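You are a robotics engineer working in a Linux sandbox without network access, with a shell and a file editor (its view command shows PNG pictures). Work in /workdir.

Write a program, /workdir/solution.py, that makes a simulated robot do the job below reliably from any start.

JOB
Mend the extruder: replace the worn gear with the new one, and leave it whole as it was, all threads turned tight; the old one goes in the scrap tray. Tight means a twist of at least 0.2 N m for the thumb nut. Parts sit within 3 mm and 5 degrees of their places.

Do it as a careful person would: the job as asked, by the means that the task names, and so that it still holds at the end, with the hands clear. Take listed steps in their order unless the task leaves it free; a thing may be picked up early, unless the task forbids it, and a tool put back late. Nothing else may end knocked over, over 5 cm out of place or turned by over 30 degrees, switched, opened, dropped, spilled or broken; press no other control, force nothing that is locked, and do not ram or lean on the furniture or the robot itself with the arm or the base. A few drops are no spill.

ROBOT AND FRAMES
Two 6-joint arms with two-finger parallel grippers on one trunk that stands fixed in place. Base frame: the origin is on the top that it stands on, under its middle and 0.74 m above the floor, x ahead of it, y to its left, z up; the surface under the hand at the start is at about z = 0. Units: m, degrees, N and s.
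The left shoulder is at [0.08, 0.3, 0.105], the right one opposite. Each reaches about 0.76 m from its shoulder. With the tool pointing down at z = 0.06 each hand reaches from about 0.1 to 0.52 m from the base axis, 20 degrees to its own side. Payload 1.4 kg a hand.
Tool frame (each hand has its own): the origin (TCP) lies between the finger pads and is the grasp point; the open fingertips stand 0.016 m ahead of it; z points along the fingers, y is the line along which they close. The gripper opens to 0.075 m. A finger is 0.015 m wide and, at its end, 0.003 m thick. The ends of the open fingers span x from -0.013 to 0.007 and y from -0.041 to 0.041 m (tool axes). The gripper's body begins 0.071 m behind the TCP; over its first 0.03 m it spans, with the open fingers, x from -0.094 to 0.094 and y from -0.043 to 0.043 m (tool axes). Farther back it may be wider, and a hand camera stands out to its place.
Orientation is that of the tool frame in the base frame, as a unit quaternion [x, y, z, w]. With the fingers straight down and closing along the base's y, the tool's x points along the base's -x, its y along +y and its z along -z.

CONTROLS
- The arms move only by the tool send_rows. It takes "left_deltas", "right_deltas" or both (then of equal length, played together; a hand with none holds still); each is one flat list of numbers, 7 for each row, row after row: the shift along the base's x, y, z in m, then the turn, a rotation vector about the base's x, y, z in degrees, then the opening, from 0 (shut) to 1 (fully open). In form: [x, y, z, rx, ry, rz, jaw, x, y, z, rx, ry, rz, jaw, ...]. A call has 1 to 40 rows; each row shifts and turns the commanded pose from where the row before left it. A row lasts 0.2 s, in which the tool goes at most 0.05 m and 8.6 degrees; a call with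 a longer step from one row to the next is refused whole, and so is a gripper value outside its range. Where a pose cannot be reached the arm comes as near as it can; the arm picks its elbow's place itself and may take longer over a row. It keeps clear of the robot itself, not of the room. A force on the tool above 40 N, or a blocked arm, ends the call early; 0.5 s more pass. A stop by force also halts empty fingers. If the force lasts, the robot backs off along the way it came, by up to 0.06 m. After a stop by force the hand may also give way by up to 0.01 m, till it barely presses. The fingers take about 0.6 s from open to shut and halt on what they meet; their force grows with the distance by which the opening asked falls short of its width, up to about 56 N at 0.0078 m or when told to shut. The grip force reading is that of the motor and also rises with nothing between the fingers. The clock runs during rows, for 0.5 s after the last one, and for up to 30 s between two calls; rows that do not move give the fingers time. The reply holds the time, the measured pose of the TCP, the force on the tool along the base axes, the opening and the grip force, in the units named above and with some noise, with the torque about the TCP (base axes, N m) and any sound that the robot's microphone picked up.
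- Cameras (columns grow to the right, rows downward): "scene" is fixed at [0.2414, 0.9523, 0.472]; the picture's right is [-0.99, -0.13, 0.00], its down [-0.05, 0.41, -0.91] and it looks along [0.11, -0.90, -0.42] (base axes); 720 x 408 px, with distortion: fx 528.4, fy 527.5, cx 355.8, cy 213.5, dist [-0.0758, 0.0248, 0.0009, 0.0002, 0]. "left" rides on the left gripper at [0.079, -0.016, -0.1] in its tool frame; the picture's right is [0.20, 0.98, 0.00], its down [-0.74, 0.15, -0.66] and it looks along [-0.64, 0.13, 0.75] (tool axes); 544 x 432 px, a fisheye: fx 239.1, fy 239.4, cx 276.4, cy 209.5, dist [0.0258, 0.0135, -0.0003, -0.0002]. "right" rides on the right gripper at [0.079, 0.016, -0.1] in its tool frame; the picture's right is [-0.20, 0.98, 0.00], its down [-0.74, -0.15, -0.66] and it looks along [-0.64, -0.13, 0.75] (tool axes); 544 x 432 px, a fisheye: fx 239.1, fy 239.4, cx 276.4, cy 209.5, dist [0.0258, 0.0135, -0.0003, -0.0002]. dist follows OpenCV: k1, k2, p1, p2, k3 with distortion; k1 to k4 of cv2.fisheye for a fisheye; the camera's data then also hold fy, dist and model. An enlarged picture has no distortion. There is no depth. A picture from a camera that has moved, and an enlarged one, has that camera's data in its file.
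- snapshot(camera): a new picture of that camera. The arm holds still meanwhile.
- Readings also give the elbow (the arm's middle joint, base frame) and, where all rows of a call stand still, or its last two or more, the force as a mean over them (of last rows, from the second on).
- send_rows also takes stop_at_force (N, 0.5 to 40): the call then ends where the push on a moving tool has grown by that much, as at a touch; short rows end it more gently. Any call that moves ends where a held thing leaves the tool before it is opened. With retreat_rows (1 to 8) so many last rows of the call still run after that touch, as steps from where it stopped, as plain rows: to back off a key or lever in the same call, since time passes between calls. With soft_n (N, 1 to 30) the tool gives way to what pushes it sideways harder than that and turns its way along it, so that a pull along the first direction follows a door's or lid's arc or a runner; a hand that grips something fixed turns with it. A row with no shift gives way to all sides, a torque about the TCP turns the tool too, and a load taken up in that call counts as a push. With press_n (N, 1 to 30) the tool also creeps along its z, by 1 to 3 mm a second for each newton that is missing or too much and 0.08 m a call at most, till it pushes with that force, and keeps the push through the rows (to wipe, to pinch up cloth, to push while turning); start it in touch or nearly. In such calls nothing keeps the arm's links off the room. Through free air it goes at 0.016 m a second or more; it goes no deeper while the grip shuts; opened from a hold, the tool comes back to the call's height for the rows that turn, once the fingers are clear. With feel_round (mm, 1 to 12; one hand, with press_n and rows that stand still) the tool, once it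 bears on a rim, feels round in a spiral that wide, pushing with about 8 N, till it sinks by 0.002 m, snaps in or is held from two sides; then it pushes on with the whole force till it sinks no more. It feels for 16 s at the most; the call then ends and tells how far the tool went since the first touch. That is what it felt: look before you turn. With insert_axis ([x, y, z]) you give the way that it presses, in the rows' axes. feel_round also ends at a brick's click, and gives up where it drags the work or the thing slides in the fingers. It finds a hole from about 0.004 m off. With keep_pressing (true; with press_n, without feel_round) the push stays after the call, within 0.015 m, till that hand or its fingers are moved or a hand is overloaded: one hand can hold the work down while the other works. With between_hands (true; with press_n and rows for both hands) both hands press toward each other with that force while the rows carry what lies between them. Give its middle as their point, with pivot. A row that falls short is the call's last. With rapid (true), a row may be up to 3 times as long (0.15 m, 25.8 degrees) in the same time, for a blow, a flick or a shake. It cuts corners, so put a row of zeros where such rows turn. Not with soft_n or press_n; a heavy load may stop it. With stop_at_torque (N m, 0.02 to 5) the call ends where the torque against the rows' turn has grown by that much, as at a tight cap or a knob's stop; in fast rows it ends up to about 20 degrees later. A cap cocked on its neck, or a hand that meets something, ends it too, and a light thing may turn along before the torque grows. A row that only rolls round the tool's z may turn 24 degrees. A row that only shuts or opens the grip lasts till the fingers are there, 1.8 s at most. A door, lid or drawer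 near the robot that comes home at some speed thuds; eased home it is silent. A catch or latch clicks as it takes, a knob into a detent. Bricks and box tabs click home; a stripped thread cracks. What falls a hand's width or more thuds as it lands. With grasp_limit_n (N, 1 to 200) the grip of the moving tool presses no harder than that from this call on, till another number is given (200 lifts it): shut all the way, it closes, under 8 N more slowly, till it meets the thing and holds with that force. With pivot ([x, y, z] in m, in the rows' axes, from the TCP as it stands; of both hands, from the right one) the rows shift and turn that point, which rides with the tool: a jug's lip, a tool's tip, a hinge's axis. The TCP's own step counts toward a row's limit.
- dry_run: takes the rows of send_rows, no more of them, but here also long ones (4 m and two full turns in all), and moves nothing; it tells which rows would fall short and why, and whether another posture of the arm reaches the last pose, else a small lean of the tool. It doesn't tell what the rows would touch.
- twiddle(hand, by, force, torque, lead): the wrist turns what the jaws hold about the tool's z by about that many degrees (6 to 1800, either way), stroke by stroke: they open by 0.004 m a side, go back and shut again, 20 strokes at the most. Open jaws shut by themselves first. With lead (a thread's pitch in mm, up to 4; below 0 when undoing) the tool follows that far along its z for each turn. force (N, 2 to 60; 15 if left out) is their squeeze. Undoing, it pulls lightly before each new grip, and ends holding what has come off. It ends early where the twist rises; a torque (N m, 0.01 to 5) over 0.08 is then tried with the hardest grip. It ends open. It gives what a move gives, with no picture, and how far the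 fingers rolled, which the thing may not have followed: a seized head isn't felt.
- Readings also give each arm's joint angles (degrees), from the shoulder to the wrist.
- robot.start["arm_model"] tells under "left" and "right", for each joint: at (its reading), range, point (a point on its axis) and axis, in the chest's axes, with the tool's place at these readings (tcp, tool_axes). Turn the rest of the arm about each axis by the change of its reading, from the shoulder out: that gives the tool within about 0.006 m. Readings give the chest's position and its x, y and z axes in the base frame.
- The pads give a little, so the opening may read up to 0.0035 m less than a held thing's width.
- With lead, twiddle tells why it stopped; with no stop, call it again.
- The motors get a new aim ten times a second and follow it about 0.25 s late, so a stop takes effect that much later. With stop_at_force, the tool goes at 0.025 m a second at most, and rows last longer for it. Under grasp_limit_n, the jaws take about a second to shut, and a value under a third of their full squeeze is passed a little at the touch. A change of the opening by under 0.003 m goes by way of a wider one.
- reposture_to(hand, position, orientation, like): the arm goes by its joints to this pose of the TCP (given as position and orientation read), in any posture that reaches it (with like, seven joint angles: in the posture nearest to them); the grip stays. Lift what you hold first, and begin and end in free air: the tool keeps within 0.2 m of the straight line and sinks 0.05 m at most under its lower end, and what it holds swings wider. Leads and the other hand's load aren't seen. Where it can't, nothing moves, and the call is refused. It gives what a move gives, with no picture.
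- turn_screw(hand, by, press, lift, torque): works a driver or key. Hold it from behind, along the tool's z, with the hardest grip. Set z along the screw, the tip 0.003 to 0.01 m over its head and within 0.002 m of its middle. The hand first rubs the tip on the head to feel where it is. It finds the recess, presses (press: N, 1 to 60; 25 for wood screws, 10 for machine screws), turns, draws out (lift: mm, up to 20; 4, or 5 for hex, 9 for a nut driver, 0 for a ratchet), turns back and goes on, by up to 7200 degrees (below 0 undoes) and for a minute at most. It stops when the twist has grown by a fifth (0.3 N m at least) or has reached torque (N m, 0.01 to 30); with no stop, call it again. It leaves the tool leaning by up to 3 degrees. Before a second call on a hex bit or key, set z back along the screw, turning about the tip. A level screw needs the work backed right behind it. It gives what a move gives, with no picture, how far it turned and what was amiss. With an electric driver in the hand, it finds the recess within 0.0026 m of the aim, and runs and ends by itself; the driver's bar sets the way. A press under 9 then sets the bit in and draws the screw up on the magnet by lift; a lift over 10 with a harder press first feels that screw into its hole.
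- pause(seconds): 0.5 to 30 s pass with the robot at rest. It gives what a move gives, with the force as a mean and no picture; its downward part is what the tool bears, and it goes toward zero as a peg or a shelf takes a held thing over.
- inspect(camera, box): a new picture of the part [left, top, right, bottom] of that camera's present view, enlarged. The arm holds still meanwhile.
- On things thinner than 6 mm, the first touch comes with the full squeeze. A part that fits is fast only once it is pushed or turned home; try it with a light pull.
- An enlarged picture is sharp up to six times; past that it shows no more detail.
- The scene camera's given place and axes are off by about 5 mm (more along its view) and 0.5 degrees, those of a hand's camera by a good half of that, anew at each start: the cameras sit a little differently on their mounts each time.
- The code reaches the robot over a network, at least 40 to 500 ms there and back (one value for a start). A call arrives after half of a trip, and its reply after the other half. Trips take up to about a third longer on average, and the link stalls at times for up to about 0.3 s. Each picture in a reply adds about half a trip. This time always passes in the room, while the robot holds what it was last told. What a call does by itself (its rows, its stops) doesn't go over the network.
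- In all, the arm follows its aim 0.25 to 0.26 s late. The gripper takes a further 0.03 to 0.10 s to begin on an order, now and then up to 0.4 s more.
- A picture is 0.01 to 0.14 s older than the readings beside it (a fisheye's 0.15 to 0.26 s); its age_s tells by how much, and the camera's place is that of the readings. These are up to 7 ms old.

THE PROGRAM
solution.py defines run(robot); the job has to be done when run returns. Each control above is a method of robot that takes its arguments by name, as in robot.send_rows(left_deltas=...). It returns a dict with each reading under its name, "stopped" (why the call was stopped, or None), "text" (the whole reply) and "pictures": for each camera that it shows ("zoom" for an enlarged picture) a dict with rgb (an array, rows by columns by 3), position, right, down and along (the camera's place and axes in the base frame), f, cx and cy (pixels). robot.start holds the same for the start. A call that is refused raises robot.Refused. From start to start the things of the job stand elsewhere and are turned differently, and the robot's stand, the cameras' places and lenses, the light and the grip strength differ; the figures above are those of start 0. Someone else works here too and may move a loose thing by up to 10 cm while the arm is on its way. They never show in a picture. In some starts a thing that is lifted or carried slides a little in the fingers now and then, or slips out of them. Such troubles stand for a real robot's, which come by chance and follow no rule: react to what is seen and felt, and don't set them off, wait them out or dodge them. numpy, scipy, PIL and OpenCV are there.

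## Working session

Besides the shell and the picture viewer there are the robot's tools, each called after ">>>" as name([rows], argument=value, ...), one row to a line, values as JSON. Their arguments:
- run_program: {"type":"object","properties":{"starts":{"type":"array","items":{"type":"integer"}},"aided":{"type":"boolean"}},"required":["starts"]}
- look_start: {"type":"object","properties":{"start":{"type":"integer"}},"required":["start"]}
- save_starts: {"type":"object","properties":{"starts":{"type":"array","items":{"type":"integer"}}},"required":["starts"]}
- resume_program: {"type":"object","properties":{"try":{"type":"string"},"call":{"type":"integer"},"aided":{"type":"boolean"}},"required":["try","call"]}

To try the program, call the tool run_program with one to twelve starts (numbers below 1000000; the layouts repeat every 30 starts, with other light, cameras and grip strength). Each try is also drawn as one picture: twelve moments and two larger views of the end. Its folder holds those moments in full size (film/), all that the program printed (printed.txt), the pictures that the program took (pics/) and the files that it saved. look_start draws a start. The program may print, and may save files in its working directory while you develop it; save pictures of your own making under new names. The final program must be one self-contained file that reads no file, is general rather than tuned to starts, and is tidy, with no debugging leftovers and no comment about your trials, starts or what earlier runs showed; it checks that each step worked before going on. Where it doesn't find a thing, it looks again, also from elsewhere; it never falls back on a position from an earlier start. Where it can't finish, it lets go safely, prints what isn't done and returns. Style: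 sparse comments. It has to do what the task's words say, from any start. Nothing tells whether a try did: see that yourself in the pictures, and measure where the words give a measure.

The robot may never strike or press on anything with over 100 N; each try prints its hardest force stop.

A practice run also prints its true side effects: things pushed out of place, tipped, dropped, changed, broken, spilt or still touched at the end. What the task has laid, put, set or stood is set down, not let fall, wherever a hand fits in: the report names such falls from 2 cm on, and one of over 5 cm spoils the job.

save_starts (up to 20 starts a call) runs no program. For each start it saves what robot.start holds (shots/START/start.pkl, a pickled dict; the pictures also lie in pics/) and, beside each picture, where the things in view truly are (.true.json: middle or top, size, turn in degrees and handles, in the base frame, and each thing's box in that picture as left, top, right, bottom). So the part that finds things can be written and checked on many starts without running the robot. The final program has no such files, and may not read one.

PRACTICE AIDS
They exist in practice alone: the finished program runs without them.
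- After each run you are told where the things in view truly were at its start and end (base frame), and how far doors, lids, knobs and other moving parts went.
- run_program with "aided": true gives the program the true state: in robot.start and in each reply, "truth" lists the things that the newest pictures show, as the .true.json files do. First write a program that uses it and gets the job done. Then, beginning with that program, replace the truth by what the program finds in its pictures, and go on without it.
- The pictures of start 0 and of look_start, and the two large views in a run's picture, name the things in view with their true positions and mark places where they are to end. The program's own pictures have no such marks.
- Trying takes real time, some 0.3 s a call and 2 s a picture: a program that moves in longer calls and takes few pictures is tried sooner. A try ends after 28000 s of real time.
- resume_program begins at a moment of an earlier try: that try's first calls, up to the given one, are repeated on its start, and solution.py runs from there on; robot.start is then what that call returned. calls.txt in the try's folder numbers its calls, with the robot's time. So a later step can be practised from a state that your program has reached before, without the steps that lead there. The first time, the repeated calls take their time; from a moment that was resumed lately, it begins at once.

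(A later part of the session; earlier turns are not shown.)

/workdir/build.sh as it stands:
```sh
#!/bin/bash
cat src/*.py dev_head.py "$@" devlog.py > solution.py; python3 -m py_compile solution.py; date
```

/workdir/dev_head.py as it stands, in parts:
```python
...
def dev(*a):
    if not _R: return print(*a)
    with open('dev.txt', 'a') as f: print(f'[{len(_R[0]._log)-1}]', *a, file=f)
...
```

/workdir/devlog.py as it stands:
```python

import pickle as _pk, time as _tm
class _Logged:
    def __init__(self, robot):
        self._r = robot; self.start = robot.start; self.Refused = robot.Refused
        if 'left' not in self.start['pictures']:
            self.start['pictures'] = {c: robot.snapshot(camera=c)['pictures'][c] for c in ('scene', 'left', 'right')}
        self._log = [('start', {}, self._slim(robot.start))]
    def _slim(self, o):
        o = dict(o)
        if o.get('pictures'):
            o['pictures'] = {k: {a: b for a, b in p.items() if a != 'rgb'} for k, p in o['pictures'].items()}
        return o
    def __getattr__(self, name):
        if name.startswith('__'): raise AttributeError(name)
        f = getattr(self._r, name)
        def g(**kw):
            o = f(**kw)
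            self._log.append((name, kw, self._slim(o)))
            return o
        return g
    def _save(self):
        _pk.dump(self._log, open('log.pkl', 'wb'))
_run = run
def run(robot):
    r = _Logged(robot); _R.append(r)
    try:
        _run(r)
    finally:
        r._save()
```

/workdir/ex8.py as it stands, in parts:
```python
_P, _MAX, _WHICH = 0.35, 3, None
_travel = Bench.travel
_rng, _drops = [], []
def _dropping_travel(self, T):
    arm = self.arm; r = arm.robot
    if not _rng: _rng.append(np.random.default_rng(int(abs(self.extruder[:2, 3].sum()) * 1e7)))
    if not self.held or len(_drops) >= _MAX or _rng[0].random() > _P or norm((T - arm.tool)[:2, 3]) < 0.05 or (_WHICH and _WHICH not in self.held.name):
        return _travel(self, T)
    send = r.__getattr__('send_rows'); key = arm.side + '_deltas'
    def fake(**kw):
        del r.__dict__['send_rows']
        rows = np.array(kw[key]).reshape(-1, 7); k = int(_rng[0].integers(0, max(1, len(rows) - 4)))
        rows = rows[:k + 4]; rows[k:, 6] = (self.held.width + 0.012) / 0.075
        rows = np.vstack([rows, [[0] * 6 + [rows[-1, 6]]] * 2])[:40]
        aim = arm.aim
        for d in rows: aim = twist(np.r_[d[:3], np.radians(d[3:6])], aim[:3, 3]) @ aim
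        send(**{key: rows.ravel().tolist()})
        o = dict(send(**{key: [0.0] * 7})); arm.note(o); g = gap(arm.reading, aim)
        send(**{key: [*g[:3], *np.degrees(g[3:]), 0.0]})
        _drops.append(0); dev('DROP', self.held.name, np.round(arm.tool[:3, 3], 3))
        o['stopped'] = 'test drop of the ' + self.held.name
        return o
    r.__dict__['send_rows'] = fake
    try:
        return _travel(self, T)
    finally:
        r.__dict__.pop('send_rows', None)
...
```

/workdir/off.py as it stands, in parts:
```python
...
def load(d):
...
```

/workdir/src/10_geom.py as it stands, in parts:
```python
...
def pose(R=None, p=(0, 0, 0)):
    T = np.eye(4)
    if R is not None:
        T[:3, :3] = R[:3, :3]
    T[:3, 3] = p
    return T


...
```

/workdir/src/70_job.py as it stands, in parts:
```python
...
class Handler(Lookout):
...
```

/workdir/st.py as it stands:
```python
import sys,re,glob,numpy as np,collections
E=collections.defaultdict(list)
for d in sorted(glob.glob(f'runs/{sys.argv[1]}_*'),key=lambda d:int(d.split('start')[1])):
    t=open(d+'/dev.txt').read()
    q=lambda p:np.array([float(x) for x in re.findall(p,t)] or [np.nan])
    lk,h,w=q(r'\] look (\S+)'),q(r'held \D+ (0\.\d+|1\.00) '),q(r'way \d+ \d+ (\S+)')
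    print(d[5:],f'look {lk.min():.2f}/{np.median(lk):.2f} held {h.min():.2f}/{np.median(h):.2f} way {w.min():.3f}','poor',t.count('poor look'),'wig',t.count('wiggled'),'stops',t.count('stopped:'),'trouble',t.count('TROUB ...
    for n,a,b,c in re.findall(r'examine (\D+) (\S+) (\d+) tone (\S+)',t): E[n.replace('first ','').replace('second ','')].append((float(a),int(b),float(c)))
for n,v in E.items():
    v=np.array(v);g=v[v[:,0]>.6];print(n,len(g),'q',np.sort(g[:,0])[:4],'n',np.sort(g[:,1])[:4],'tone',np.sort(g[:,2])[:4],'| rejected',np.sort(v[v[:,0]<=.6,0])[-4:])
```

```bash
cd /workdir && cp -r src src_022 && python3 - <<'P'
s=open('ex8.py').read()
s=s.replace("_P, _MAX, _WHICH = 0.35, 3, None","_P, _MAX, _WHICH = 0.55, 7, None")
s=s.replace("if not self.held or len(_drops) >= _MAX or","if not self.held or len(_drops) >= _MAX or _drops.count(self.held.name) >= (1 if 'nut' in self.held.name else 2) or")
s=s.replace("_drops.append(0)","_drops.append(self.held.name)")
s+='''
_pg = Handler.parking_grasp
_forced = []
def _forcing(self, part, spots):
    if _rng and part.name in _drops and part.name not in _forced and part.pose[2, 3] < 0.02 and _rng[0].random() < 0.3:
        _forced.append(part.name); dev('FORCED shove', part.name)
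        return None
    return _pg(self, part, spots)
Handler.parking_grasp = _forcing
'''
open('ex10.py','w').write(s)
P
./build.sh ex10.py
```

```text
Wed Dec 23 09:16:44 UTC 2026
```

>>> run_program(starts=[1,3,5,6,9,13,16,20,21,23,24,27], aided=true)

```text
start 1: the program ran to its end; ended at 1475 s after 581 calls; force stops 0; side effects: none; picture: runs/022_start1/film.png
truly, at the start (base frame, m): new gear middle [0.285, 0.2, 0.011], turned -117.0 degrees; extruder cover middle [0.354, 0.141, 0.066], turned -135.0 degrees; thumb nut middle [0.382, 0.17, 0.079], turned -135.0 degrees; thumb nut middle [0.325, 0.113, 0.079], turned -135.0 degrees; worn gear middle [0.362, 0.15, 0.049], turned -135.0 degrees; scrap tray top [0.53, 0.276, 0.004], turned -135.0 degrees; scrap tray middle [0.53, 0.276, 0.015], turned -135.0 degrees; filament reel middle [0.29, -0.431, 0.033], turned -135.0 degrees; leaflet middle [0.585, 0.004, 0.133], turned -128.0 degrees
truly, at the end (base frame, m): extruder cover middle [0.353, 0.141, 0.066], turned -135.0 degrees; thumb nut middle [0.382, 0.17, 0.079], turned 81.0 degrees; thumb nut middle [0.325, 0.113, 0.079], turned -70.0 degrees; worn gear middle [0.518, 0.287, 0.015], turned -45.0 degrees; scrap tray top [0.53, 0.276, 0.004], turned -135.0 degrees; scrap tray middle [0.53, 0.276, 0.015], turned -135.0 degrees; filament reel middle [0.29, -0.431, 0.033], turned -135.0 degrees; leaflet middle [0.585, 0.004, 0.133], turned -128.0 degrees
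Trying again: the arm was stopped (test drop of the new gear).
Trying again: the arm was stopped (test drop of the new gear).
Trying again: the arm was stopped (test drop of the cover).
Trying again: the arm was stopped (test drop of the cover).
Trying again: the arm was stopped (test drop of the first thumb nut).
Trying again: the arm was stopped (test drop of the second thumb nut).
Trying again: there is no room to get at the second thumb nut.
The extruder is mended.

start 3: the program ran to its end; ended at 935 s after 398 calls; force stops 0; side effects: none; picture: runs/022_start3/film.png
truly, at the start (base frame, m): new gear middle [0.424, 0.227, 0.011], turned 143.0 degrees; extruder cover middle [0.354, 0.141, 0.066], turned -135.0 degrees; thumb nut middle [0.382, 0.17, 0.079], turned -135.0 degrees; thumb nut middle [0.325, 0.113, 0.079], turned -135.0 degrees; worn gear middle [0.362, 0.15, 0.049], turned -135.0 degrees; scrap tray top [0.53, 0.276, 0.004], turned -135.0 degrees; scrap tray middle [0.53, 0.276, 0.015], turned -135.0 degrees; filament reel middle [0.29, -0.431, 0.033], turned -135.0 degrees; leaflet middle [0.636, 0.017, 0.133], turned -134.0 degrees
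truly, at the end (base frame, m): idler bearing middle [0.344, 0.132, 0.049], turned -135.0 degrees; new gear middle [0.362, 0.15, 0.049], turned 109.0 degrees; extruder cover middle [0.353, 0.141, 0.066], turned -135.0 degrees; thumb nut middle [0.382, 0.17, 0.079], turned 37.0 degrees; thumb nut middle [0.325, 0.113, 0.079], turned 41.0 degrees; worn gear middle [0.533, 0.274, 0.015], turned 165.0 degrees; scrap tray top [0.532, 0.276, 0.004], turned -135.0 degrees; scrap tray middle [0.532, 0.276, 0.015], turned -135.0 degrees; filament reel middle [0.29, -0.431, 0.033], turned -135.0 degrees; leaflet middle [0.636, 0.017, 0.133], turned -134.0 degrees
Trying again: the arm was stopped (test drop of the new gear).
The extruder is mended.

start 5: the program ran to its end; ended at 1056 s after 436 calls; force stops 0; side effects: none; picture: runs/022_start5/film.png
truly, at the start (base frame, m): idler bearing middle [0.379, 0.167, 0.049], turned -135.0 degrees; new gear middle [0.278, 0.192, 0.011], turned 124.0 degrees; extruder cover middle [0.389, 0.177, 0.066], turned -135.0 degrees; thumb nut middle [0.417, 0.205, 0.079], turned -135.0 degrees; thumb nut middle [0.361, 0.148, 0.079], turned -135.0 degrees; worn gear middle [0.397, 0.185, 0.049], turned -135.0 degrees; scrap tray top [0.566, 0.311, 0.004], turned -135.0 degrees; filament reel middle [0.325, -0.396, 0.033], turned -135.0 degrees; scrap tray middle [0.566, 0.311, 0.015], turned -135.0 degrees; leaflet middle [0.583, -0.036, 0.133], turned -151.0 degrees
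truly, at the end (base frame, m): idler bearing middle [0.379, 0.167, 0.049], turned -135.0 degrees; new gear middle [0.397, 0.185, 0.049], turned 96.0 degrees; extruder cover middle [0.389, 0.176, 0.066], turned -135.0 degrees; thumb nut middle [0.417, 0.205, 0.079], turned -27.0 degrees; thumb nut middle [0.361, 0.148, 0.079], turned 61.0 degrees; worn gear middle [0.569, 0.313, 0.015], turned -180.0 degrees; scrap tray top [0.567, 0.311, 0.004], turned -135.0 degrees; filament reel middle [0.325, -0.396, 0.033], turned -135.0 degrees; scrap tray middle [0.567, 0.311, 0.015], turned -135.0 degrees; leaflet middle [0.583, -0.036, 0.133], turned -151.0 degrees
Trying again: the arm was stopped (test drop of the new gear).
Trying again: the arm was stopped (test drop of the cover).
Trying again: the arm was stopped (test drop of the first thumb nut).
Trying again: the arm was stopped (test drop of the second thumb nut).
The extruder is mended.

start 6: the program ran to its end; ended at 1150 s after 454 calls; force stops 0; side effects: none; picture: runs/022_start6/film.png
truly, at the start (base frame, m): new gear middle [0.133, 0.009, 0.011], turned 132.0 degrees; extruder cover middle [0.283, 0.071, 0.066], turned -135.0 degrees; thumb nut middle [0.311, 0.099, 0.079], turned -135.0 degrees; thumb nut middle [0.255, 0.042, 0.079], turned -135.0 degrees; worn gear middle [0.291, 0.079, 0.049], turned -135.0 degrees; scrap tray top [0.388, 0.144, 0.004], turned 101.0 degrees; scrap tray middle [0.388, 0.144, 0.015], turned 101.0 degrees; filament reel middle [0.219, -0.502, 0.033], turned -135.0 degrees; leaflet middle [0.608, -0.105, 0.133], turned -142.0 degrees
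truly, at the end (base frame, m): new gear middle [0.292, 0.079, 0.049], turned 70.0 degrees; extruder cover middle [0.283, 0.071, 0.066], turned -135.0 degrees; thumb nut middle [0.311, 0.099, 0.079], turned 5.0 degrees; thumb nut middle [0.255, 0.042, 0.079], turned 45.0 degrees; worn gear middle [0.39, 0.143, 0.015], turned -72.0 degrees; scrap tray top [0.388, 0.144, 0.004], turned 101.0 degrees; scrap tray middle [0.388, 0.144, 0.015], turned 101.0 degrees; filament reel middle [0.219, -0.502, 0.033], turned -135.0 degrees; leaflet middle [0.608, -0.105, 0.133], turned -142.0 degrees
Trying again: the cover is not where it was.
Trying again: the arm was stopped (test drop of the second thumb nut).
The extruder is mended.

start 9: the program ran to its end; ended at 1231 s after 474 calls; force stops 0; side effects: none; picture: runs/022_start9/film.png
truly, at the start (base frame, m): new gear middle [0.443, -0.09, 0.011], turned 15.0 degrees; extruder cover middle [0.424, -0.212, 0.066], turned -45.0 degrees; thumb nut middle [0.396, -0.184, 0.079], turned -45.0 degrees; thumb nut middle [0.453, -0.24, 0.079], turned -45.0 degrees; worn gear middle [0.416, -0.204, 0.049], turned -45.0 degrees; scrap tray top [0.29, -0.035, 0.004], turned -45.0 degrees; filament reel middle [0.361, 0.361, 0.033], turned -45.0 degrees; scrap tray middle [0.29, -0.035, 0.015], turned -45.0 degrees; leaflet middle [0.619, -0.013, 0.133], turned -34.0 degrees
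truly, at the end (base frame, m): new gear middle [0.416, -0.204, 0.049], turned 58.0 degrees; extruder cover middle [0.425, -0.212, 0.066], turned -46.0 degrees; thumb nut middle [0.396, -0.184, 0.079], turned 124.0 degrees; thumb nut middle [0.453, -0.24, 0.079], turned 161.0 degrees; worn gear middle [0.289, -0.035, 0.015], turned 135.0 degrees; scrap tray top [0.29, -0.035, 0.004], turned -45.0 degrees; filament reel middle [0.361, 0.361, 0.033], turned -45.0 degrees; scrap tray middle [0.29, -0.035, 0.015], turned -45.0 degrees; leaflet middle [0.619, -0.013, 0.133], turned -34.0 degrees
Trying again: the arm was stopped (stopped in row 1 (right hand): the held thing left the tool; the commanded pose is now the measured one).
Trying again: the arm was stopped (test drop of the new gear).
Trying again: there is no room to get at the new gear.
Trying again: the arm was stopped (stopped in row 9 (right hand): the held thing left the tool; the commanded pose is now the measured one).
Trying again: the arm was stopped (test drop of the cover).
Trying again: the first thumb nut is not where it was.
Trying again: the arm was stopped (test drop of the first thumb nut).
The extruder is mended.

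start 13: the program ran to its end; ended at 808 s after 290 calls; force stops 0; side effects: none; picture: runs/022_start13/film.png
truly, at the start (base frame, m): idler bearing middle [0.273, 0.061, 0.049], turned -135.0 degrees; new gear middle [0.274, 0.17, 0.011], turned -16.0 degrees; extruder cover middle [0.283, 0.071, 0.066], turned -135.0 degrees; thumb nut middle [0.311, 0.099, 0.079], turned -135.0 degrees; thumb nut middle [0.255, 0.042, 0.079], turned -135.0 degrees; worn gear middle [0.291, 0.079, 0.049], turned -135.0 degrees; scrap tray top [0.46, 0.205, 0.004], turned -135.0 degrees; scrap tray middle [0.46, 0.205, 0.015], turned -135.0 degrees; leaflet middle [0.491, -0.155, 0.133], turned -117.0 degrees; filament reel middle [0.219, -0.502, 0.033], turned -135.0 degrees
truly, at the end (base frame, m): idler bearing middle [0.273, 0.061, 0.049], turned -135.0 degrees; new gear middle [0.259, 0.187, 0.012], turned -102.0 degrees; extruder cover middle [0.304, 0.29, 0.005], turned 0.0 degrees; thumb nut middle [0.187, -0.031, 0.008], turned -65.0 degrees; thumb nut middle [0.183, 0.106, 0.008], turned -129.0 degrees; worn gear middle [0.46, 0.203, 0.015], turned 45.0 degrees; scrap tray top [0.46, 0.205, 0.004], turned -135.0 degrees; scrap tray middle [0.46, 0.205, 0.015], turned -135.0 degrees; leaflet middle [0.491, -0.155, 0.133], turned -117.0 degrees; filament reel middle [0.219, -0.502, 0.033], turned -135.0 degrees
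Trying again: the arm was stopped (test drop of the new gear).
Trying again: the fingers missed the new gear.
Trying again: the fingers missed the new gear.
Trying again: the fingers missed the new gear.
Trying again: the fingers missed the new gear.
Trying again: the fingers missed the new gear.
Trying again: the fingers missed the new gear.
Giving up: the fingers missed the new gear. Not done: fit the new gear; fit the cover; screw the first thumb nut on tight; screw the second thumb nut on tight.

start 16: the program ran to its end; ended at 1877 s after 635 calls; force stops 0; side effects: none; picture: runs/022_start16/film.png
truly, at the start (base frame, m): new gear middle [0.319, -0.281, 0.011], turned 125.0 degrees; extruder cover middle [0.424, -0.212, 0.066], turned -45.0 degrees; thumb nut middle [0.396, -0.184, 0.079], turned -45.0 degrees; thumb nut middle [0.453, -0.24, 0.079], turned -45.0 degrees; scrap tray top [0.29, -0.035, 0.004], turned -45.0 degrees; filament reel middle [0.361, 0.361, 0.033], turned -45.0 degrees; scrap tray middle [0.29, -0.035, 0.015], turned -45.0 degrees; leaflet middle [0.682, -0.078, 0.133], turned -55.0 degrees
truly, at the end (base frame, m): new gear middle [0.416, -0.203, 0.049], turned 74.0 degrees; extruder cover middle [0.425, -0.212, 0.066], turned -45.0 degrees; thumb nut middle [0.396, -0.184, 0.079], turned 96.0 degrees; thumb nut middle [0.453, -0.24, 0.079], turned 165.0 degrees; worn gear middle [0.29, -0.035, 0.015], turned 135.0 degrees; scrap tray top [0.29, -0.035, 0.004], turned -45.0 degrees; filament reel middle [0.361, 0.361, 0.033], turned -45.0 degrees; scrap tray middle [0.29, -0.035, 0.015], turned -45.0 degrees; leaflet middle [0.682, -0.078, 0.133], turned -55.0 degrees
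Trying again: the arm was stopped (test drop of the cover).
Trying again: the arm was stopped (test drop of the cover).
Trying again: the first thumb nut is nowhere to be seen.
Trying again: there is no room to get at the first thumb nut.
Trying again: the arm was stopped (test drop of the first thumb nut).
Trying again: the arm was stopped (test drop of the second thumb nut).
The extruder is mended.

start 20: the program ran to its end; ended at 968 s after 384 calls; force stops 0; side effects: none; picture: runs/022_start20/film.png
truly, at the start (base frame, m): new gear middle [0.326, -0.211, 0.011], turned 34.0 degrees; extruder cover middle [0.283, -0.071, 0.066], turned -45.0 degrees; thumb nut middle [0.255, -0.042, 0.079], turned -45.0 degrees; thumb nut middle [0.311, -0.099, 0.079], turned -45.0 degrees; worn gear middle [0.274, -0.062, 0.049], turned -45.0 degrees; leaflet middle [0.461, 0.073, 0.133], turned -46.0 degrees; filament reel middle [0.219, 0.502, 0.033], turned -45.0 degrees; scrap tray middle [0.215, 0.048, 0.015], turned -147.0 degrees; small spool middle [0.339, 0.495, 0.527], turned -45.0 degrees
truly, at the end (base frame, m): new gear middle [0.274, -0.062, 0.049], turned -41.0 degrees; extruder cover middle [0.283, -0.07, 0.066], turned -45.0 degrees; thumb nut middle [0.255, -0.042, 0.079], turned 136.0 degrees; thumb nut middle [0.311, -0.099, 0.079], turned 128.0 degrees; worn gear middle [0.215, 0.049, 0.015], turned 30.0 degrees; leaflet middle [0.461, 0.073, 0.133], turned -46.0 degrees; filament reel middle [0.219, 0.502, 0.033], turned -45.0 degrees; scrap tray middle [0.215, 0.048, 0.015], turned -147.0 degrees; small spool middle [0.339, 0.495, 0.527], turned -45.0 degrees
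Trying again: the arm was stopped (test drop of the cover).
Trying again: the arm was stopped (test drop of the cover).
The extruder is mended.

start 21: the program ran to its end; ended at 1225 s after 503 calls; force stops 0; side effects: none; picture: runs/022_start21/film.png
truly, at the start (base frame, m): idler bearing middle [0.222, -0.01, 0.049], turned -45.0 degrees; new gear middle [0.421, -0.053, 0.011], turned 102.0 degrees; extruder cover middle [0.212, 0.0, 0.066], turned -45.0 degrees; thumb nut middle [0.184, 0.028, 0.079], turned -45.0 degrees; thumb nut middle [0.24, -0.028, 0.079], turned -45.0 degrees; worn gear middle [0.204, 0.008, 0.049], turned -45.0 degrees; scrap tray top [0.3, 0.071, 0.004], turned 63.0 degrees; leaflet middle [0.389, 0.323, 0.133], turned -52.0 degrees; scrap tray middle [0.3, 0.071, 0.015], turned 63.0 degrees; filament reel middle [0.148, 0.573, 0.033], turned -45.0 degrees
truly, at the end (base frame, m): idler bearing middle [0.222, -0.01, 0.049], turned -45.0 degrees; new gear middle [0.204, 0.009, 0.049], turned -48.0 degrees; extruder cover middle [0.212, 0.0, 0.066], turned -44.0 degrees; thumb nut middle [0.184, 0.028, 0.079], turned 69.0 degrees; thumb nut middle [0.24, -0.028, 0.079], turned -6.0 degrees; worn gear middle [0.287, 0.078, 0.015], turned -45.0 degrees; scrap tray top [0.3, 0.071, 0.004], turned 63.0 degrees; leaflet middle [0.389, 0.323, 0.133], turned -52.0 degrees; scrap tray middle [0.3, 0.071, 0.015], turned 63.0 degrees; filament reel middle [0.148, 0.573, 0.033], turned -45.0 degrees
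Trying again: the arm was stopped (test drop of the new gear).
Trying again: the cover is not where it was.
Trying again: the arm was stopped (test drop of the cover).
Trying again: the arm was stopped (test drop of the cover).
Trying again: the arm was stopped (test drop of the second thumb nut).
The extruder is mended.

start 23: the program ran to its end; ended at 942 s after 401 calls; force stops 0; side effects: none; picture: runs/022_start23/film.png
truly, at the start (base frame, m): new gear middle [0.194, 0.09, 0.011], turned -88.0 degrees; extruder cover middle [0.354, 0.141, 0.066], turned -135.0 degrees; thumb nut middle [0.382, 0.17, 0.079], turned -135.0 degrees; thumb nut middle [0.325, 0.113, 0.079], turned -135.0 degrees; worn gear middle [0.362, 0.15, 0.049], turned -135.0 degrees; scrap tray top [0.442, 0.227, 0.004], turned -44.0 degrees; scrap tray middle [0.442, 0.227, 0.015], turned -44.0 degrees; filament reel middle [0.29, -0.431, 0.033], turned -135.0 degrees; leaflet middle [0.525, -0.024, 0.133], turned -119.0 degrees
truly, at the end (base frame, m): idler bearing middle [0.344, 0.132, 0.049], turned -135.0 degrees; new gear middle [0.362, 0.15, 0.049], turned 88.0 degrees; extruder cover middle [0.354, 0.141, 0.066], turned -135.0 degrees; thumb nut middle [0.382, 0.17, 0.079], turned 22.0 degrees; thumb nut middle [0.325, 0.113, 0.079], turned 48.0 degrees; worn gear middle [0.445, 0.226, 0.015], turned -45.0 degrees; scrap tray top [0.442, 0.227, 0.004], turned -44.0 degrees; scrap tray middle [0.442, 0.227, 0.015], turned -44.0 degrees; filament reel middle [0.29, -0.431, 0.033], turned -135.0 degrees; leaflet middle [0.525, -0.024, 0.133], turned -119.0 degrees
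Trying again: the arm was stopped (test drop of the new gear).
Trying again: the arm was stopped (test drop of the cover).
Trying again: the arm was stopped (test drop of the cover).
The extruder is mended.

start 24: the program ran to its end; ended at 915 s after 401 calls; force stops 0; side effects: none; picture: runs/022_start24/film.png
truly, at the start (base frame, m): new gear middle [0.304, -0.168, 0.011], turned -130.0 degrees; extruder cover middle [0.424, -0.212, 0.066], turned -45.0 degrees; thumb nut middle [0.396, -0.184, 0.079], turned -45.0 degrees; thumb nut middle [0.453, -0.24, 0.079], turned -45.0 degrees; worn gear middle [0.416, -0.204, 0.049], turned -45.0 degrees; scrap tray top [0.29, -0.035, 0.004], turned -45.0 degrees; filament reel middle [0.361, 0.361, 0.033], turned -45.0 degrees; leaflet middle [0.624, -0.14, 0.133], turned -43.0 degrees; scrap tray middle [0.29, -0.035, 0.015], turned -45.0 degrees; small spool middle [0.481, 0.354, 0.527], turned -45.0 degrees; small spool middle [0.361, 0.474, 0.527], turned -45.0 degrees
truly, at the end (base frame, m): new gear middle [0.416, -0.204, 0.049], turned 96.0 degrees; extruder cover middle [0.425, -0.212, 0.066], turned -45.0 degrees; thumb nut middle [0.396, -0.184, 0.079], turned -178.0 degrees; thumb nut middle [0.453, -0.24, 0.079], turned 149.0 degrees; worn gear middle [0.291, -0.036, 0.015], turned 45.0 degrees; scrap tray top [0.29, -0.035, 0.004], turned -45.0 degrees; filament reel middle [0.361, 0.361, 0.033], turned -45.0 degrees; leaflet middle [0.624, -0.14, 0.133], turned -43.0 degrees; scrap tray middle [0.29, -0.035, 0.015], turned -45.0 degrees; small spool middle [0.481, 0.354, 0.527], turned -45.0 degrees; small spool middle [0.361, 0.474, 0.527], turned -45.0 degrees
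Trying again: the arm was stopped (test drop of the cover).
Trying again: the arm was stopped (test drop of the cover).
Trying again: the arm was stopped (test drop of the second thumb nut).
The extruder is mended.

start 27: the program ran to its end; ended at 864 s after 349 calls; force stops 0; side effects: none; picture: runs/022_start27/film.png
truly, at the start (base frame, m): new gear middle [0.266, 0.237, 0.011], turned -71.0 degrees; extruder cover middle [0.424, 0.212, 0.066], turned -135.0 degrees; thumb nut middle [0.453, 0.24, 0.079], turned -135.0 degrees; thumb nut middle [0.396, 0.184, 0.079], turned -135.0 degrees; worn gear middle [0.433, 0.221, 0.049], turned -135.0 degrees; scrap tray top [0.601, 0.346, 0.004], turned -135.0 degrees; filament reel middle [0.361, -0.361, 0.033], turned -135.0 degrees; scrap tray middle [0.601, 0.346, 0.015], turned -135.0 degrees; leaflet middle [0.563, -0.008, 0.133], turned -128.0 degrees
truly, at the end (base frame, m): new gear middle [0.433, 0.221, 0.049], turned 169.0 degrees; extruder cover middle [0.425, 0.212, 0.066], turned -135.0 degrees; thumb nut middle [0.453, 0.24, 0.079], turned -95.0 degrees; thumb nut middle [0.396, 0.184, 0.079], turned 43.0 degrees; worn gear middle [0.611, 0.346, 0.015], turned 180.0 degrees; scrap tray top [0.602, 0.346, 0.004], turned -135.0 degrees; filament reel middle [0.361, -0.361, 0.033], turned -135.0 degrees; scrap tray middle [0.602, 0.346, 0.015], turned -135.0 degrees; leaflet middle [0.563, -0.008, 0.133], turned -128.0 degrees
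The extruder is mended.
```

```bash
cd /workdir && python3 st.py 022; grep -n "DROP" -A75 runs/022_start13/dev.txt | cut -c1-170 | head -110
```

```text
022_start1 look 0.86/0.92 held 0.80/0.91 way 0.005 poor 0 wig 0 stops 8 trouble 7 thread [6.2 6.2] side [1.09 0.73] | The extruder is mended.
022_start3 look 0.84/0.90 held 0.80/0.93 way 0.006 poor 0 wig 0 stops 3 trouble 1 thread [6.5 6.2] side [1.07 0.72] | The extruder is mended.
022_start5 look 0.86/0.91 held 0.73/0.90 way 0.007 poor 0 wig 0 stops 6 trouble 4 thread [6.4 6. ] side [1.03 0.69] | The extruder is mended.
022_start6 look 0.80/0.85 held 0.67/0.84 way 0.006 poor 0 wig 0 stops 3 trouble 2 thread [6.1 6.6] side [1.06 0.66] | The extruder is mended.
022_start9 look 0.83/0.88 held 0.78/0.91 way 0.008 poor 0 wig 0 stops 7 trouble 7 thread [6.  5.8] side [0.96 0.64] | The extruder is mended.
022_start13 look 0.83/0.88 held 0.73/0.90 way 0.009 poor 0 wig 0 stops 1 trouble 8 thread [nan] side [1.05 0.67] | Giving up: the fingers missed 
022_start16 look 0.78/0.89 held 0.83/0.91 way 0.007 poor 0 wig 0 stops 6 trouble 6 thread [6.1 5.6] side [0.95 0.64] | The extruder is mended.
022_start20 look 0.82/0.89 held 0.77/0.92 way 0.007 poor 0 wig 0 stops 4 trouble 2 thread [6.4 5.7] side [1.03 0.66] | The extruder is mended.
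022_start21 look 0.70/0.90 held 0.76/0.86 way 0.006 poor 2 wig 0 stops 6 trouble 5 thread [6.1 5.9] side [1.06 0.64] | The extruder is mended.
022_start23 look 0.77/0.87 held 0.76/0.91 way 0.007 poor 0 wig 1 stops 5 trouble 3 thread [6.6 6.2] side [1.01 0.68] | The extruder is mended.
022_start24 look 0.85/0.90 held 0.77/0.93 way 0.007 poor 0 wig 0 stops 5 trouble 3 thread [5.5 6.2] side [1.   0.66] | The extruder is mended.
022_start27 look 0.82/0.90 held 0.73/0.89 way 0.006 poor 0 wig 0 stops 2 trouble 0 thread [6.1 5.7] side [1.09 0.7 ] | The extruder is mended.
leaflet 12 q [0.9  0.92 0.94 0.97] n [284. 431. 557. 575.] tone [0.48 0.51 0.51 0.52] | rejected [0.4]
extruder 12 q [0.78 0.8  0.83 0.83] n [420. 456. 512. 602.] tone [0.21 0.21 0.21 0.24] | rejected [0.33 0.38 0.51 0.53]
scrap tray 39 q [0.67 0.77 0.78 0.82] n [104. 104. 110. 135.] tone [0.77 0.8  0.8  0.8 ] | rejected []
new gear 104 q [0.66 0.68 0.69 0.7 ] n [19. 20. 23. 24.] tone [0.17 0.31 0.32 0.33] | rejected [0.45 0.51 0.56 0.58]
thumb nut 178 q [0.62 0.65 0.66 0.66] n [16. 33. 39. 41.] tone [0.51 0.62 0.7  0.78] | rejected [0.57 0.59 0.6  0.6 ]
cover 90 q [0.77 0.8  0.86 0.87] n [ 61. 156. 164. 167.] tone [0.9  0.91 0.91 0.91] | rejected [0.03 0.04]
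worn gear 13 q [0.62 0.86 0.88 0.88] n [104. 127. 130. 133.] tone [0.1  0.15 0.15 0.15] | rejected [0.58]
138:[187] DROP new gear [0.275 0.17  0.135]
139-[187] stopped: test drop of the new gear
140-[187] TROUBLE the arm was stopped (test drop of the new gear)
141-[189] sighting new gear [0.3, 0.172, 0.0] 0.81
142-[190] examine new gear 0.88 140 tone 0.92 tilt 90 [300.2, 170.9, 11.8] 0.31/52/1 0.88/140/90
143-[190] way 0 6 0.012 of 0.011
144-[192] examine new gear 0.86 136 tone 0.90 tilt 90 [299.6, 171.8, 12.2] 0.33/55/4 0.86/136/90 0.84/133/90
145-[192]   truth new gear est-true [-0.4  1.8  0.2] tilt 90.0 90
146-[192] plan new gear tilt 90>0 False
147-[192] plan new gear tilt 90>0 False
148-[193] FORCED shove new gear
149-[193] shove new gear 0.055 158 30 0 0.020 > 0.048
150-[194] way 0 5 0.024 of 0.020
151-[200] sighting new gear [0.26, 0.188, 0.0] 0.77
152-[201] examine new gear 0.83 133 tone 0.88 tilt 90 [258.2, 188.9, 12.8] 0.33/56/2 0.72/116/90
153-[201] way 0 5 0.017 of 0.014
154-[203] examine new gear 0.85 134 tone 0.91 tilt 90 [258.6, 188.8, 11.7] 0.35/59/1 0.85/133/90 0.85/134/90
155-[203]   truth new gear est-true [-0.4  1.8 -0.3] tilt 90.1 90
156-[203] plan new gear tilt 90>0 False
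157-[203] plan new gear tilt 90>0 False
158-[204] plan new gear tilt 90>12 lean 47>34 w 0.025 [ 9.  2. 12.] 0.16 1.43
159-[205] way 2 34 0.009 of 0.008
160-[207] examine new gear 0.89 146 tone 0.76 tilt 90 [259.7, 188.5, 12.8]
161-[207] measure [1.11 -0.25 1.11 -0.05 -0.23 -0.03]
162-[207]   truth new gear est-true [0.7 1.5 0.8] tilt 90.1 90
163-[208] steer [0.03 0.17 4.66 0.09 0.17 -0.14] [-0.1 -0.3  2.1]
164-[210] gripped 0.0 [0.51 -0.07 24.24 0.14 -0.14 0.08] [-0.3 -0.7  0.6]
165-[210] TROUBLE the fingers missed the new gear
166-[213] sighting new gear [0.26, 0.188, 0.0] 0.74
167-[214] examine new gear 0.91 148 tone 0.89 tilt 90 [260.5, 188.5, 12.7] 0.42/64/2 0.91/148/90
168-[214] way 0 19 0.017 of 0.016
169-[216] examine new gear 0.86 137 tone 0.92 tilt 90 [259.1, 188.7, 11.0] 0.35/60/1 0.84/135/90 0.86/137/90
170-[216]   truth new gear est-true [ 0.1  1.7 -1. ] tilt 90.2 90
171-[216] plan new gear tilt 90>0 False
172-[216] plan new gear tilt 90>0 False
173-[217] plan new gear tilt 90>12 lean 47>34 w 0.025 [ 9.  2. 12.] 0.19 1.71
174-[218] way 2 28 0.009 of 0.009
175-[220] examine new gear 0.92 150 tone 0.86 tilt 90 [260.2, 188.6, 12.9]
176-[220] measure [1.07 -0.12 1.97 -0.07 -0.29 -0.18]
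177-[220]   truth new gear est-true [1.2 1.6 0.9] tilt 90.1 90
178-[221] steer [0.88 -1.17 9.18 -0.14 -0.20 -0.21] [0.  0.8 1. ]
179-[223] gripped 0.0 [1.60 -1.41 23.94 -0.12 -0.21 -0.22] [-0.6  0.6 -1. ]
180-[223] TROUBLE the fingers missed the new gear
181-[226] sighting new gear [0.26, 0.188, 0.0] 0.73
182-[227] examine new gear 0.90 146 tone 0.89 tilt 90 [260.7, 188.4, 12.9] 0.41/63/1 0.90/146/90
183-[227] way 0 19 0.017 of 0.016
184-[229] examine new gear 0.81 130 tone 0.92 tilt 90 [259.1, 188.6, 11.1] 0.34/57/1 0.81/130/90 0.81/129/90
185-[229]   truth new gear est-true [ 0.1  1.6 -0.9] tilt 90.2 90
186-[229] plan new gear tilt 90>0 False
187-[229] plan new gear tilt 90>0 False
188-[230] plan new gear tilt 90>12 lean 47>34 w 0.025 [ 9.  2. 12.] 0.18 1.43
189-[231] way 2 28 0.009 of 0.009
190-[233] examine new gear 0.93 152 tone 0.87 tilt 90 [260.0, 188.6, 12.9]
191-[233] measure [0.97 -0.03 1.72 -0.06 -0.27 -0.18]
192-[233]   truth new gear est-true [1.  1.6 0.9] tilt 90.1 90
193-[234] steer [0.14 -0.54 8.04 -0.20 -0.25 0.07] [-1.4 -1.1  1.2]
194-[236] gripped 0.0 [0.82 -1.06 24.55 -0.24 -0.34 0.07] [ 0.4 -1.4  1.3]
195-[236] TROUBLE the fingers missed the new gear
196-[239] sighting new gear [0.26, 0.188, 0.0] 0.73
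197-[240] examine new gear 0.91 147 tone 0.89 tilt 90 [260.8, 188.4, 12.9] 0.36/58/2 0.91/147/90
198-[240] way 0 19 0.015 of 0.014
199-[242] examine new gear 0.86 138 tone 0.91 tilt 90 [259.1, 188.4, 11.7] 0.36/60/2 0.81/130/90 0.84/135/90
200-[242]   truth new gear est-true [ 0.1  1.4 -0.3] tilt 90.1 90
201-[242] plan new gear tilt 90>0 False
202-[242] plan new gear tilt 90>0 False
203-[243] plan new gear tilt 90>12 lean 47>34 w 0.025 [ 9.  2. 12.] 0.14 1.43
204-[244] way 2 28 0.009 of 0.009
205-[246] examine new gear 0.93 152 tone 0.87 tilt 90 [260.4, 188.2, 12.8]
206-[246] measure [1.29 -0.19 1.18 -0.03 -0.15 -0.18]
207-[246]   truth new gear est-true [1.4 1.2 0.8] tilt 90.1 90
208-[247] steer [-0.09 0.22 7.46 -0.17 0.05 0.12] [-0.5 -1.   1.2]
209-[249] gripped 0.0 [-0.04 -0.75 24.54 -0.10 0.06 -0.01] [-0.5  0.7  0. ]
210-[249] TROUBLE the fingers missed the new gear
211-[252] sighting new gear [0.26, 0.188, 0.0] 0.72
212-[253] examine new gear 0.92 147 tone 0.89 tilt 90 [260.5, 187.9, 12.9] 0.41/64/0 0.92/147/90
213-[253] way 0 19 0.016 of 0.015
```

```bash
cd /workdir && grep -n "shove\|TROUBLE" runs/022_*/dev.txt | grep -v "test drop" | cut -c1-170
```

```text
runs/022_start1/dev.txt:229:[259] shove cover 0.055 150 90 0 0.004 > 0.012
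runs/022_start1/dev.txt:364:[381] FORCED shove first thumb nut
runs/022_start1/dev.txt:365:[381] shove first thumb nut 0.055 90 0 0 0.103 > 0.135
runs/022_start1/dev.txt:479:[513] FORCED shove second thumb nut
runs/022_start1/dev.txt:480:[513] TROUBLE there is no room to get at the second thumb nut
runs/022_start13/dev.txt:148:[193] FORCED shove new gear
runs/022_start13/dev.txt:149:[193] shove new gear 0.055 158 30 0 0.020 > 0.048
runs/022_start13/dev.txt:165:[210] TROUBLE the fingers missed the new gear
runs/022_start13/dev.txt:180:[223] TROUBLE the fingers missed the new gear
runs/022_start13/dev.txt:195:[236] TROUBLE the fingers missed the new gear
runs/022_start13/dev.txt:210:[249] TROUBLE the fingers missed the new gear
runs/022_start13/dev.txt:225:[262] TROUBLE the fingers missed the new gear
runs/022_start13/dev.txt:240:[275] TROUBLE the fingers missed the new gear
runs/022_start13/dev.txt:255:[288] TROUBLE the fingers missed the new gear
runs/022_start16/dev.txt:408:[389] TROUBLE the first thumb nut is nowhere to be seen
runs/022_start16/dev.txt:532:[478] TROUBLE there is no room to get at the first thumb nut
runs/022_start21/dev.txt:183:[220] TROUBLE the cover is not where it was
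runs/022_start21/dev.txt:316:[364] FORCED shove second thumb nut
runs/022_start21/dev.txt:317:[364] shove second thumb nut 0.055 90 90 0 0.050 > 0.072
runs/022_start6/dev.txt:185:[224] TROUBLE the cover is not where it was
runs/022_start6/dev.txt:312:[361] FORCED shove second thumb nut
runs/022_start6/dev.txt:313:[361] shove second thumb nut 0.055 98 0 0 0.103 > 0.147
runs/022_start9/dev.txt:97:[141] TROUBLE the arm was stopped (stopped in row 1 (right hand): the held thing left the tool; the commanded pose is now the measured one)
runs/022_start9/dev.txt:177:[212] TROUBLE there is no room to get at the new gear
runs/022_start9/dev.txt:203:[230] TROUBLE the arm was stopped (stopped in row 9 (right hand): the held thing left the tool; the commanded pose is now the measured one)
runs/022_start9/dev.txt:270:[290] FORCED shove cover
runs/022_start9/dev.txt:271:[290] shove cover 0.055 -90 180 0 0.003 > 0.028
runs/022_start9/dev.txt:315:[333] TROUBLE the first thumb nut is not where it was
```

```bash
cd /workdir && python3 - <<'P'
import pickle,numpy as np
L=pickle.load(open('runs/022_start13/log.pkl','rb'))
for i in (206,208,209,210):
    n,kw,o=L[i];print(i,n,{k:(v if 'deltas' not in k else np.array(v).reshape(-1,7)[-4:].tolist()) for k,v in kw.items()});print(o['text'][:1200]);print()
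print(L[0][2]['arm_model']['left']['range'])
P
```

```text
206 send_rows {'left_deltas': [[-0.0009, 0.0004, -0.0111, 0.0, 0.0, -0.0, 0.52], [-0.0012, 0.0004, -0.0112, 0.0, 0.0, -0.0, 0.52], [0.0, 0.0, 0.0, 0.0, 0.0, 0.0, 0.52], [0.0, 0.0, 0.0, 0.0, 0.0, 0.0, 0.52]]}
t: 536.2
left_position: [0.2408, 0.1868, 0.0735]
left_orientation: [0.042, 0.906, -0.176, 0.383]
left_contact_force: [0.6, -0.1, 1.3]
left_mean force: [1.2, -0.82, 1.61]
left_moment: [0.05, 0.03, 0.0]
left_grip_width: 0.0386
left_finger_force: 0.1
left_joint angles: [27.9, -55.2, 0.0, 158.1, 27.3, 90.4, 22.3]
left_elbow: [-0.1141, 0.3918, 0.256]
right_position: [0.3, -0.2419, 0.1304]
right_orientation: [-0.002, 1.0, 0.002, -0.001]
right_contact_force: [0.0, 0.2, 0.1]
right_mean force: [0.07, 0.17, 0.18]
right_moment: [0.01, -0.01, 0.02]
right_grip_width: 0.075
right_finger_force: 0.0
right_joint angles: [11.5, 3.9, 0.0, 99.4, 76.8, 89.8, 11.3]
right_elbow: [0.0969, -0.292, 0.368]
left joints allow a turn about the tool's z of: [20.0, -100.0]
chest position: [0.0001, 0.0002, 0.105]
chest axes: [[1.0, 0.0, 0.0], [0.0, 1.0, 0.0], [0.0, 0.0, 1.0]]

208 send_rows {'left_deltas': [[0.0012, -0.0005, -0.0096, -0.2, -0.1, 0.1, 0.52], [0.0011, -0.0005, -0.0097, -0.1, -0.1, 0.0, 0.52], [0.0, 0.0, 0.0, 0.0, 0.0, 0.0, 0.52]]}
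t: 538.1
left_position: [0.2437, 0.1858, 0.0588]
left_orientation: [0.04, 0.905, -0.178, 0.383]
left_contact_force: [-0.1, -0.3, 2.1]
left_moment: [0.01, 0.06, 0.01]
left_grip_width: 0.0386
left_finger_force: 0.0
left_joint angles: [27.4, -54.2, 0.0, 161.5, 22.7, 89.9, 22.3]
left_elbow: [-0.1121, 0.3891, 0.2589]
left hand out of reach, approached as far as the arm can: row 2 (row 2: the arm would meet the robot's body; short by 0.005 m and 0.0 degrees)
right_position: [0.3, -0.2419, 0.1304]
right_orientation: [-0.002, 1.0, 0.002, -0.001]
right_contact_force: [0.3, 0.2, -0.4]
right_moment: [-0.02, -0.01, 0.01]
right_grip_width: 0.075
right_finger_force: 0.0
right_joint angles: [11.5, 3.9, 0.0, 99.4, 76.8, 89.8, 11.3]
right_elbow: [0.0969, -0.292, 0.368]
left joints allow a turn about the tool's z of: [0.0, -80.0]
chest position: [0.0001, 0.0002, 0.105]
chest axes: [[1.0, 0.0, 0.0], [0.0, 1.0, 0.0], [0.0, 0.0, 1.0]]

209 send_rows {'left_deltas': [[0.0001, -0.0, -0.0077, 0.0, 0.1, -0.0, 0.52], [0.0001, -0.0002, -0.0062, -0.0, -0.0, 0.0, 0.52], [0.0, -0.0002, -0.0061, -0.0, -0.1, 0.0, 0.52], [0.0, 0.0, 0.0, 0.0, 0.0, 0.0, 0.52]], 'stop_at_force': 20}
t: 538.9
left_position: [0.2437, 0.1858, 0.0587]
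left_orientation: [0.041, 0.905, -0.178, 0.383]
left_contact_force: [-1.0, 0.4, 1.0]
left_moment: [-0.02, 0.07, -0.01]
left_grip_width: 0.0386
left_finger_force: 0.1
left_joint angles: [27.4, -54.2, 0.0, 161.5, 22.7, 89.9, 22.3]
left_elbow: [-0.1121, 0.3891, 0.2589]
left hand out of reach, approached as far as the arm can: row 1 (row 1: the arm would meet the robot's body; short by 0.008 m and 0.0 degrees)
right_position: [0.3, -0.2419, 0.1304]
right_orientation: [-0.002, 1.0, 0.002, -0.001]
right_contact_force: [-0.9, -0.4, -0.9]
right_moment: [0.02, -0.02, -0.05]
right_grip_width: 0.075
right_finger_force: 0.0
right_joint angles: [11.5, 3.9, 0.0, 99.4, 76.8, 89.8, 11.3]
right_elbow: [0.0969, -0.292, 0.368]
left joints allow a turn about the tool's z of: [0.0, -80.0]
chest position: [0.0001, 0.0002, 0.105]
chest axes: [[1.0, 0.0, 0.0], [0.0, 1.0, 0.0], [0.0, 0.0, 1.0]]

210 send_rows {'left_deltas': [[0.0, 0.0, 0.0, 0.0, 0.0, 0.0, 0.0], [0.0, 0.0, 0.0, 0.0, 0.0, 0.0, 0.0]], 'grasp_limit_n': 35}
t: 541.0
left_position: [0.2441, 0.1854, 0.0584]
left_orientation: [0.039, 0.904, -0.177, 0.386]
left_contact_force: [-0.3, -0.7, 0.6]
left_mean force: [0.36, 0.14, 0.43]
left_moment: [0.01, -0.05, 0.01]
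left_grip_width: 0.0
left_finger_force: 16.4
left_joint angles: [27.7, -54.3, 0.0, 161.7, 22.4, 90.4, 22.6]
left_elbow: [-0.1119, 0.3899, 0.259]
right_position: [0.3, -0.2419, 0.1304]
right_orientation: [-0.002, 1.0, 0.002, -0.001]
right_contact_force: [-0.7, -0.7, -0.6]
right_mean force: [-0.14, 0.0, -0.18]
right_moment: [0.03, 0.0, -0.01]
right_grip_width: 0.075
right_finger_force: 0.1
right_joint angles: [11.5, 3.9, 0.0, 99.4, 76.8, 89.8, 11.3]
right_elbow: [0.0969, -0.292, 0.368]
left joints allow a turn about the tool's z of: [0.0, -80.0]
chest position: [0.0001, 0.0002, 0.105]
chest axes: [[1.0, 0.0, 0.0], [0.0, 1.0, 0.0], [0.0, 0.0, 1.0]]

[[-148.0, 173.0], [-88.0, 118.0], [0.0, 0.0], [2.0, 175.0], [-88.0, 88.0], [2.0, 178.0], [-118.0, 118.0]]
```

View /workdir/runs/022_start13/film.png

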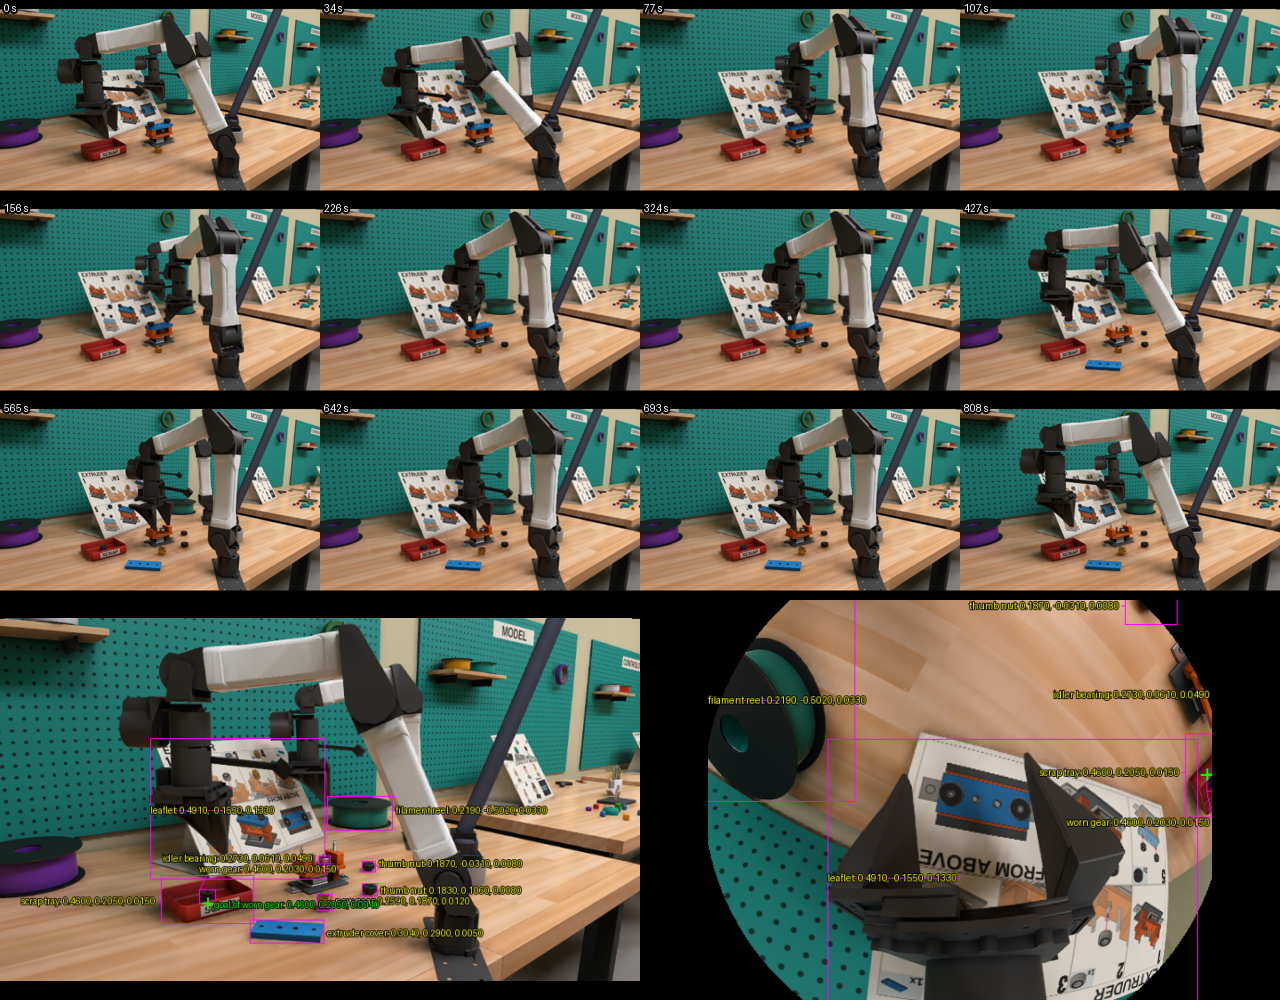

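```bash
cd /workdir && python3 - <<'P'
import pickle,numpy as np,glob,re,collections
mx=[]
for f in sorted(glob.glob('runs/*/log.pkl')):
    if int(f[5:8])<12: continue
    L=pickle.load(open(f,'rb'));c=0
    for i,(n,kw,o) in enumerate(L):
        for s in ('left','right'):
            if s+'_joint angles' in o and s+'_deltas' in kw:
                m=re.search(r'out of reach.*',o.get('text',''))
                if m:
                    c+=1
                    if c<3: print(f[5:-8],i,s,o[s+'_joint angles'],m.group(0)[50:170],[k for k in o if 'reach' in k])
                else: mx.append((o[s+'_joint angles'][3],f[5:-8],i,o[s+'_joint angles']))
mx.sort(reverse=True);seen=set()
for m in mx:
    if m[1] not in seen and len(seen)<12: seen.add(m[1]);print(m)
P
```

```text
015_start17 348 left [31.1, 9.1, 0.0, 102.4, 67.9, 89.6, 100.0] w 1 (row 1: the arm can't take that pose from this posture; short by 0.0 m and 3.0 degrees) ['left hand out of reach, approached as far as the arm can']
015_start21 355 right [76.2, 17.9, 0.0, 90.2, 71.8, 89.5, -93.7] w 1 (row 1: the arm can't take that pose from this posture; short by 0.0 m and 3.0 degrees) ['right hand out of reach, approached as far as the arm can']
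015_start9 380 right [25.8, 16.8, 0.0, 93.3, 71.0, 89.7, -104.9] w 1 (row 1: the arm can't take that pose from this posture; short by 0.0 m and 3.0 degrees) ['right hand out of reach, approached as far as the arm can']
016_start29 438 right [25.6, 18.6, 0.0, 90.9, 72.4, 89.9, -99.6] w 1 (row 1: the arm can't take that pose from this posture; short by 0.0 m and 3.0 degrees) ['right hand out of reach, approached as far as the arm can']
017_start14 306 left [19.6, 14.0, 0.0, 96.7, 70.5, 90.3, 97.9] w 1 (row 1: the arm can't take that pose from this posture; short by 0.0 m and 3.0 degrees) ['left hand out of reach, approached as far as the arm can']
017_start14 363 left [8.4, 21.6, 0.0, 86.9, 73.0, 90.5, 98.2] w 1 (row 1: the arm can't take that pose from this posture; short by 0.0 m and 3.0 degrees) ['left hand out of reach, approached as far as the arm can']
022_start13 208 left [27.4, -54.2, 0.0, 161.5, 22.7, 89.9, 22.3] w 2 (row 2: the arm would meet the robot's body; short by 0.005 m and 0.0 degrees) ['left hand out of reach, approached as far as the arm can']
022_start13 209 left [27.4, -54.2, 0.0, 161.5, 22.7, 89.9, 22.3] w 1 (row 1: the arm would meet the robot's body; short by 0.008 m and 0.0 degrees) ['left hand out of reach, approached as far as the arm can']
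022_start21 344 right [63.4, 12.8, 0.0, 97.0, 70.6, 88.9, -93.7] w 1 (row 1: the arm can't take that pose from this posture; short by 0.0 m and 3.0 degrees) ['right hand out of reach, approached as far as the arm can']
(164.9, '022_start1', 398, [8.7, -46.4, 0.0, 164.9, 20.9, 108.5, 18.6])
(161.9, '022_start13', 262, [27.1, -54.4, 0.0, 161.9, 22.2, 89.5, 22.1])
(160.9, '022_start6', 343, [40.0, -32.7, 0.0, 160.9, 10.0, 78.7, -13.4])
(156.2, '017_start10', 272, [2.9, -22.0, 0.0, 156.2, -2.2, 89.2, 2.8])
(155.8, '017_start7', 297, [28.6, -20.4, 0.0, 155.8, 3.7, 90.3, -1.5])
(155.4, '022_start21', 403, [30.7, -20.2, 0.0, 155.4, -0.2, 86.1, -7.3])
(142.9, '017_start13', 362, [35.6, -4.5, 0.0, 142.9, 42.1, 119.4, -81.5])
(136.6, '016_start20', 249, [63.6, -9.1, 0.0, 136.6, 48.6, 90.2, 19.3])
(135.6, '022_start20', 331, [24.4, -7.0, 0.0, 135.6, 47.8, 90.5, 106.7])
(135.4, '021_start523', 73, [65.1, -7.1, 0.0, 135.4, 48.3, 89.8, -77.8])
(134.7, '012_start2', 156, [40.2, -6.7, 0.0, 134.7, 55.0, 89.8, 9.8])
(134.4, '015_start19', 243, [31.2, -4.9, 0.0, 134.4, 49.1, 87.3, 77.9])
```

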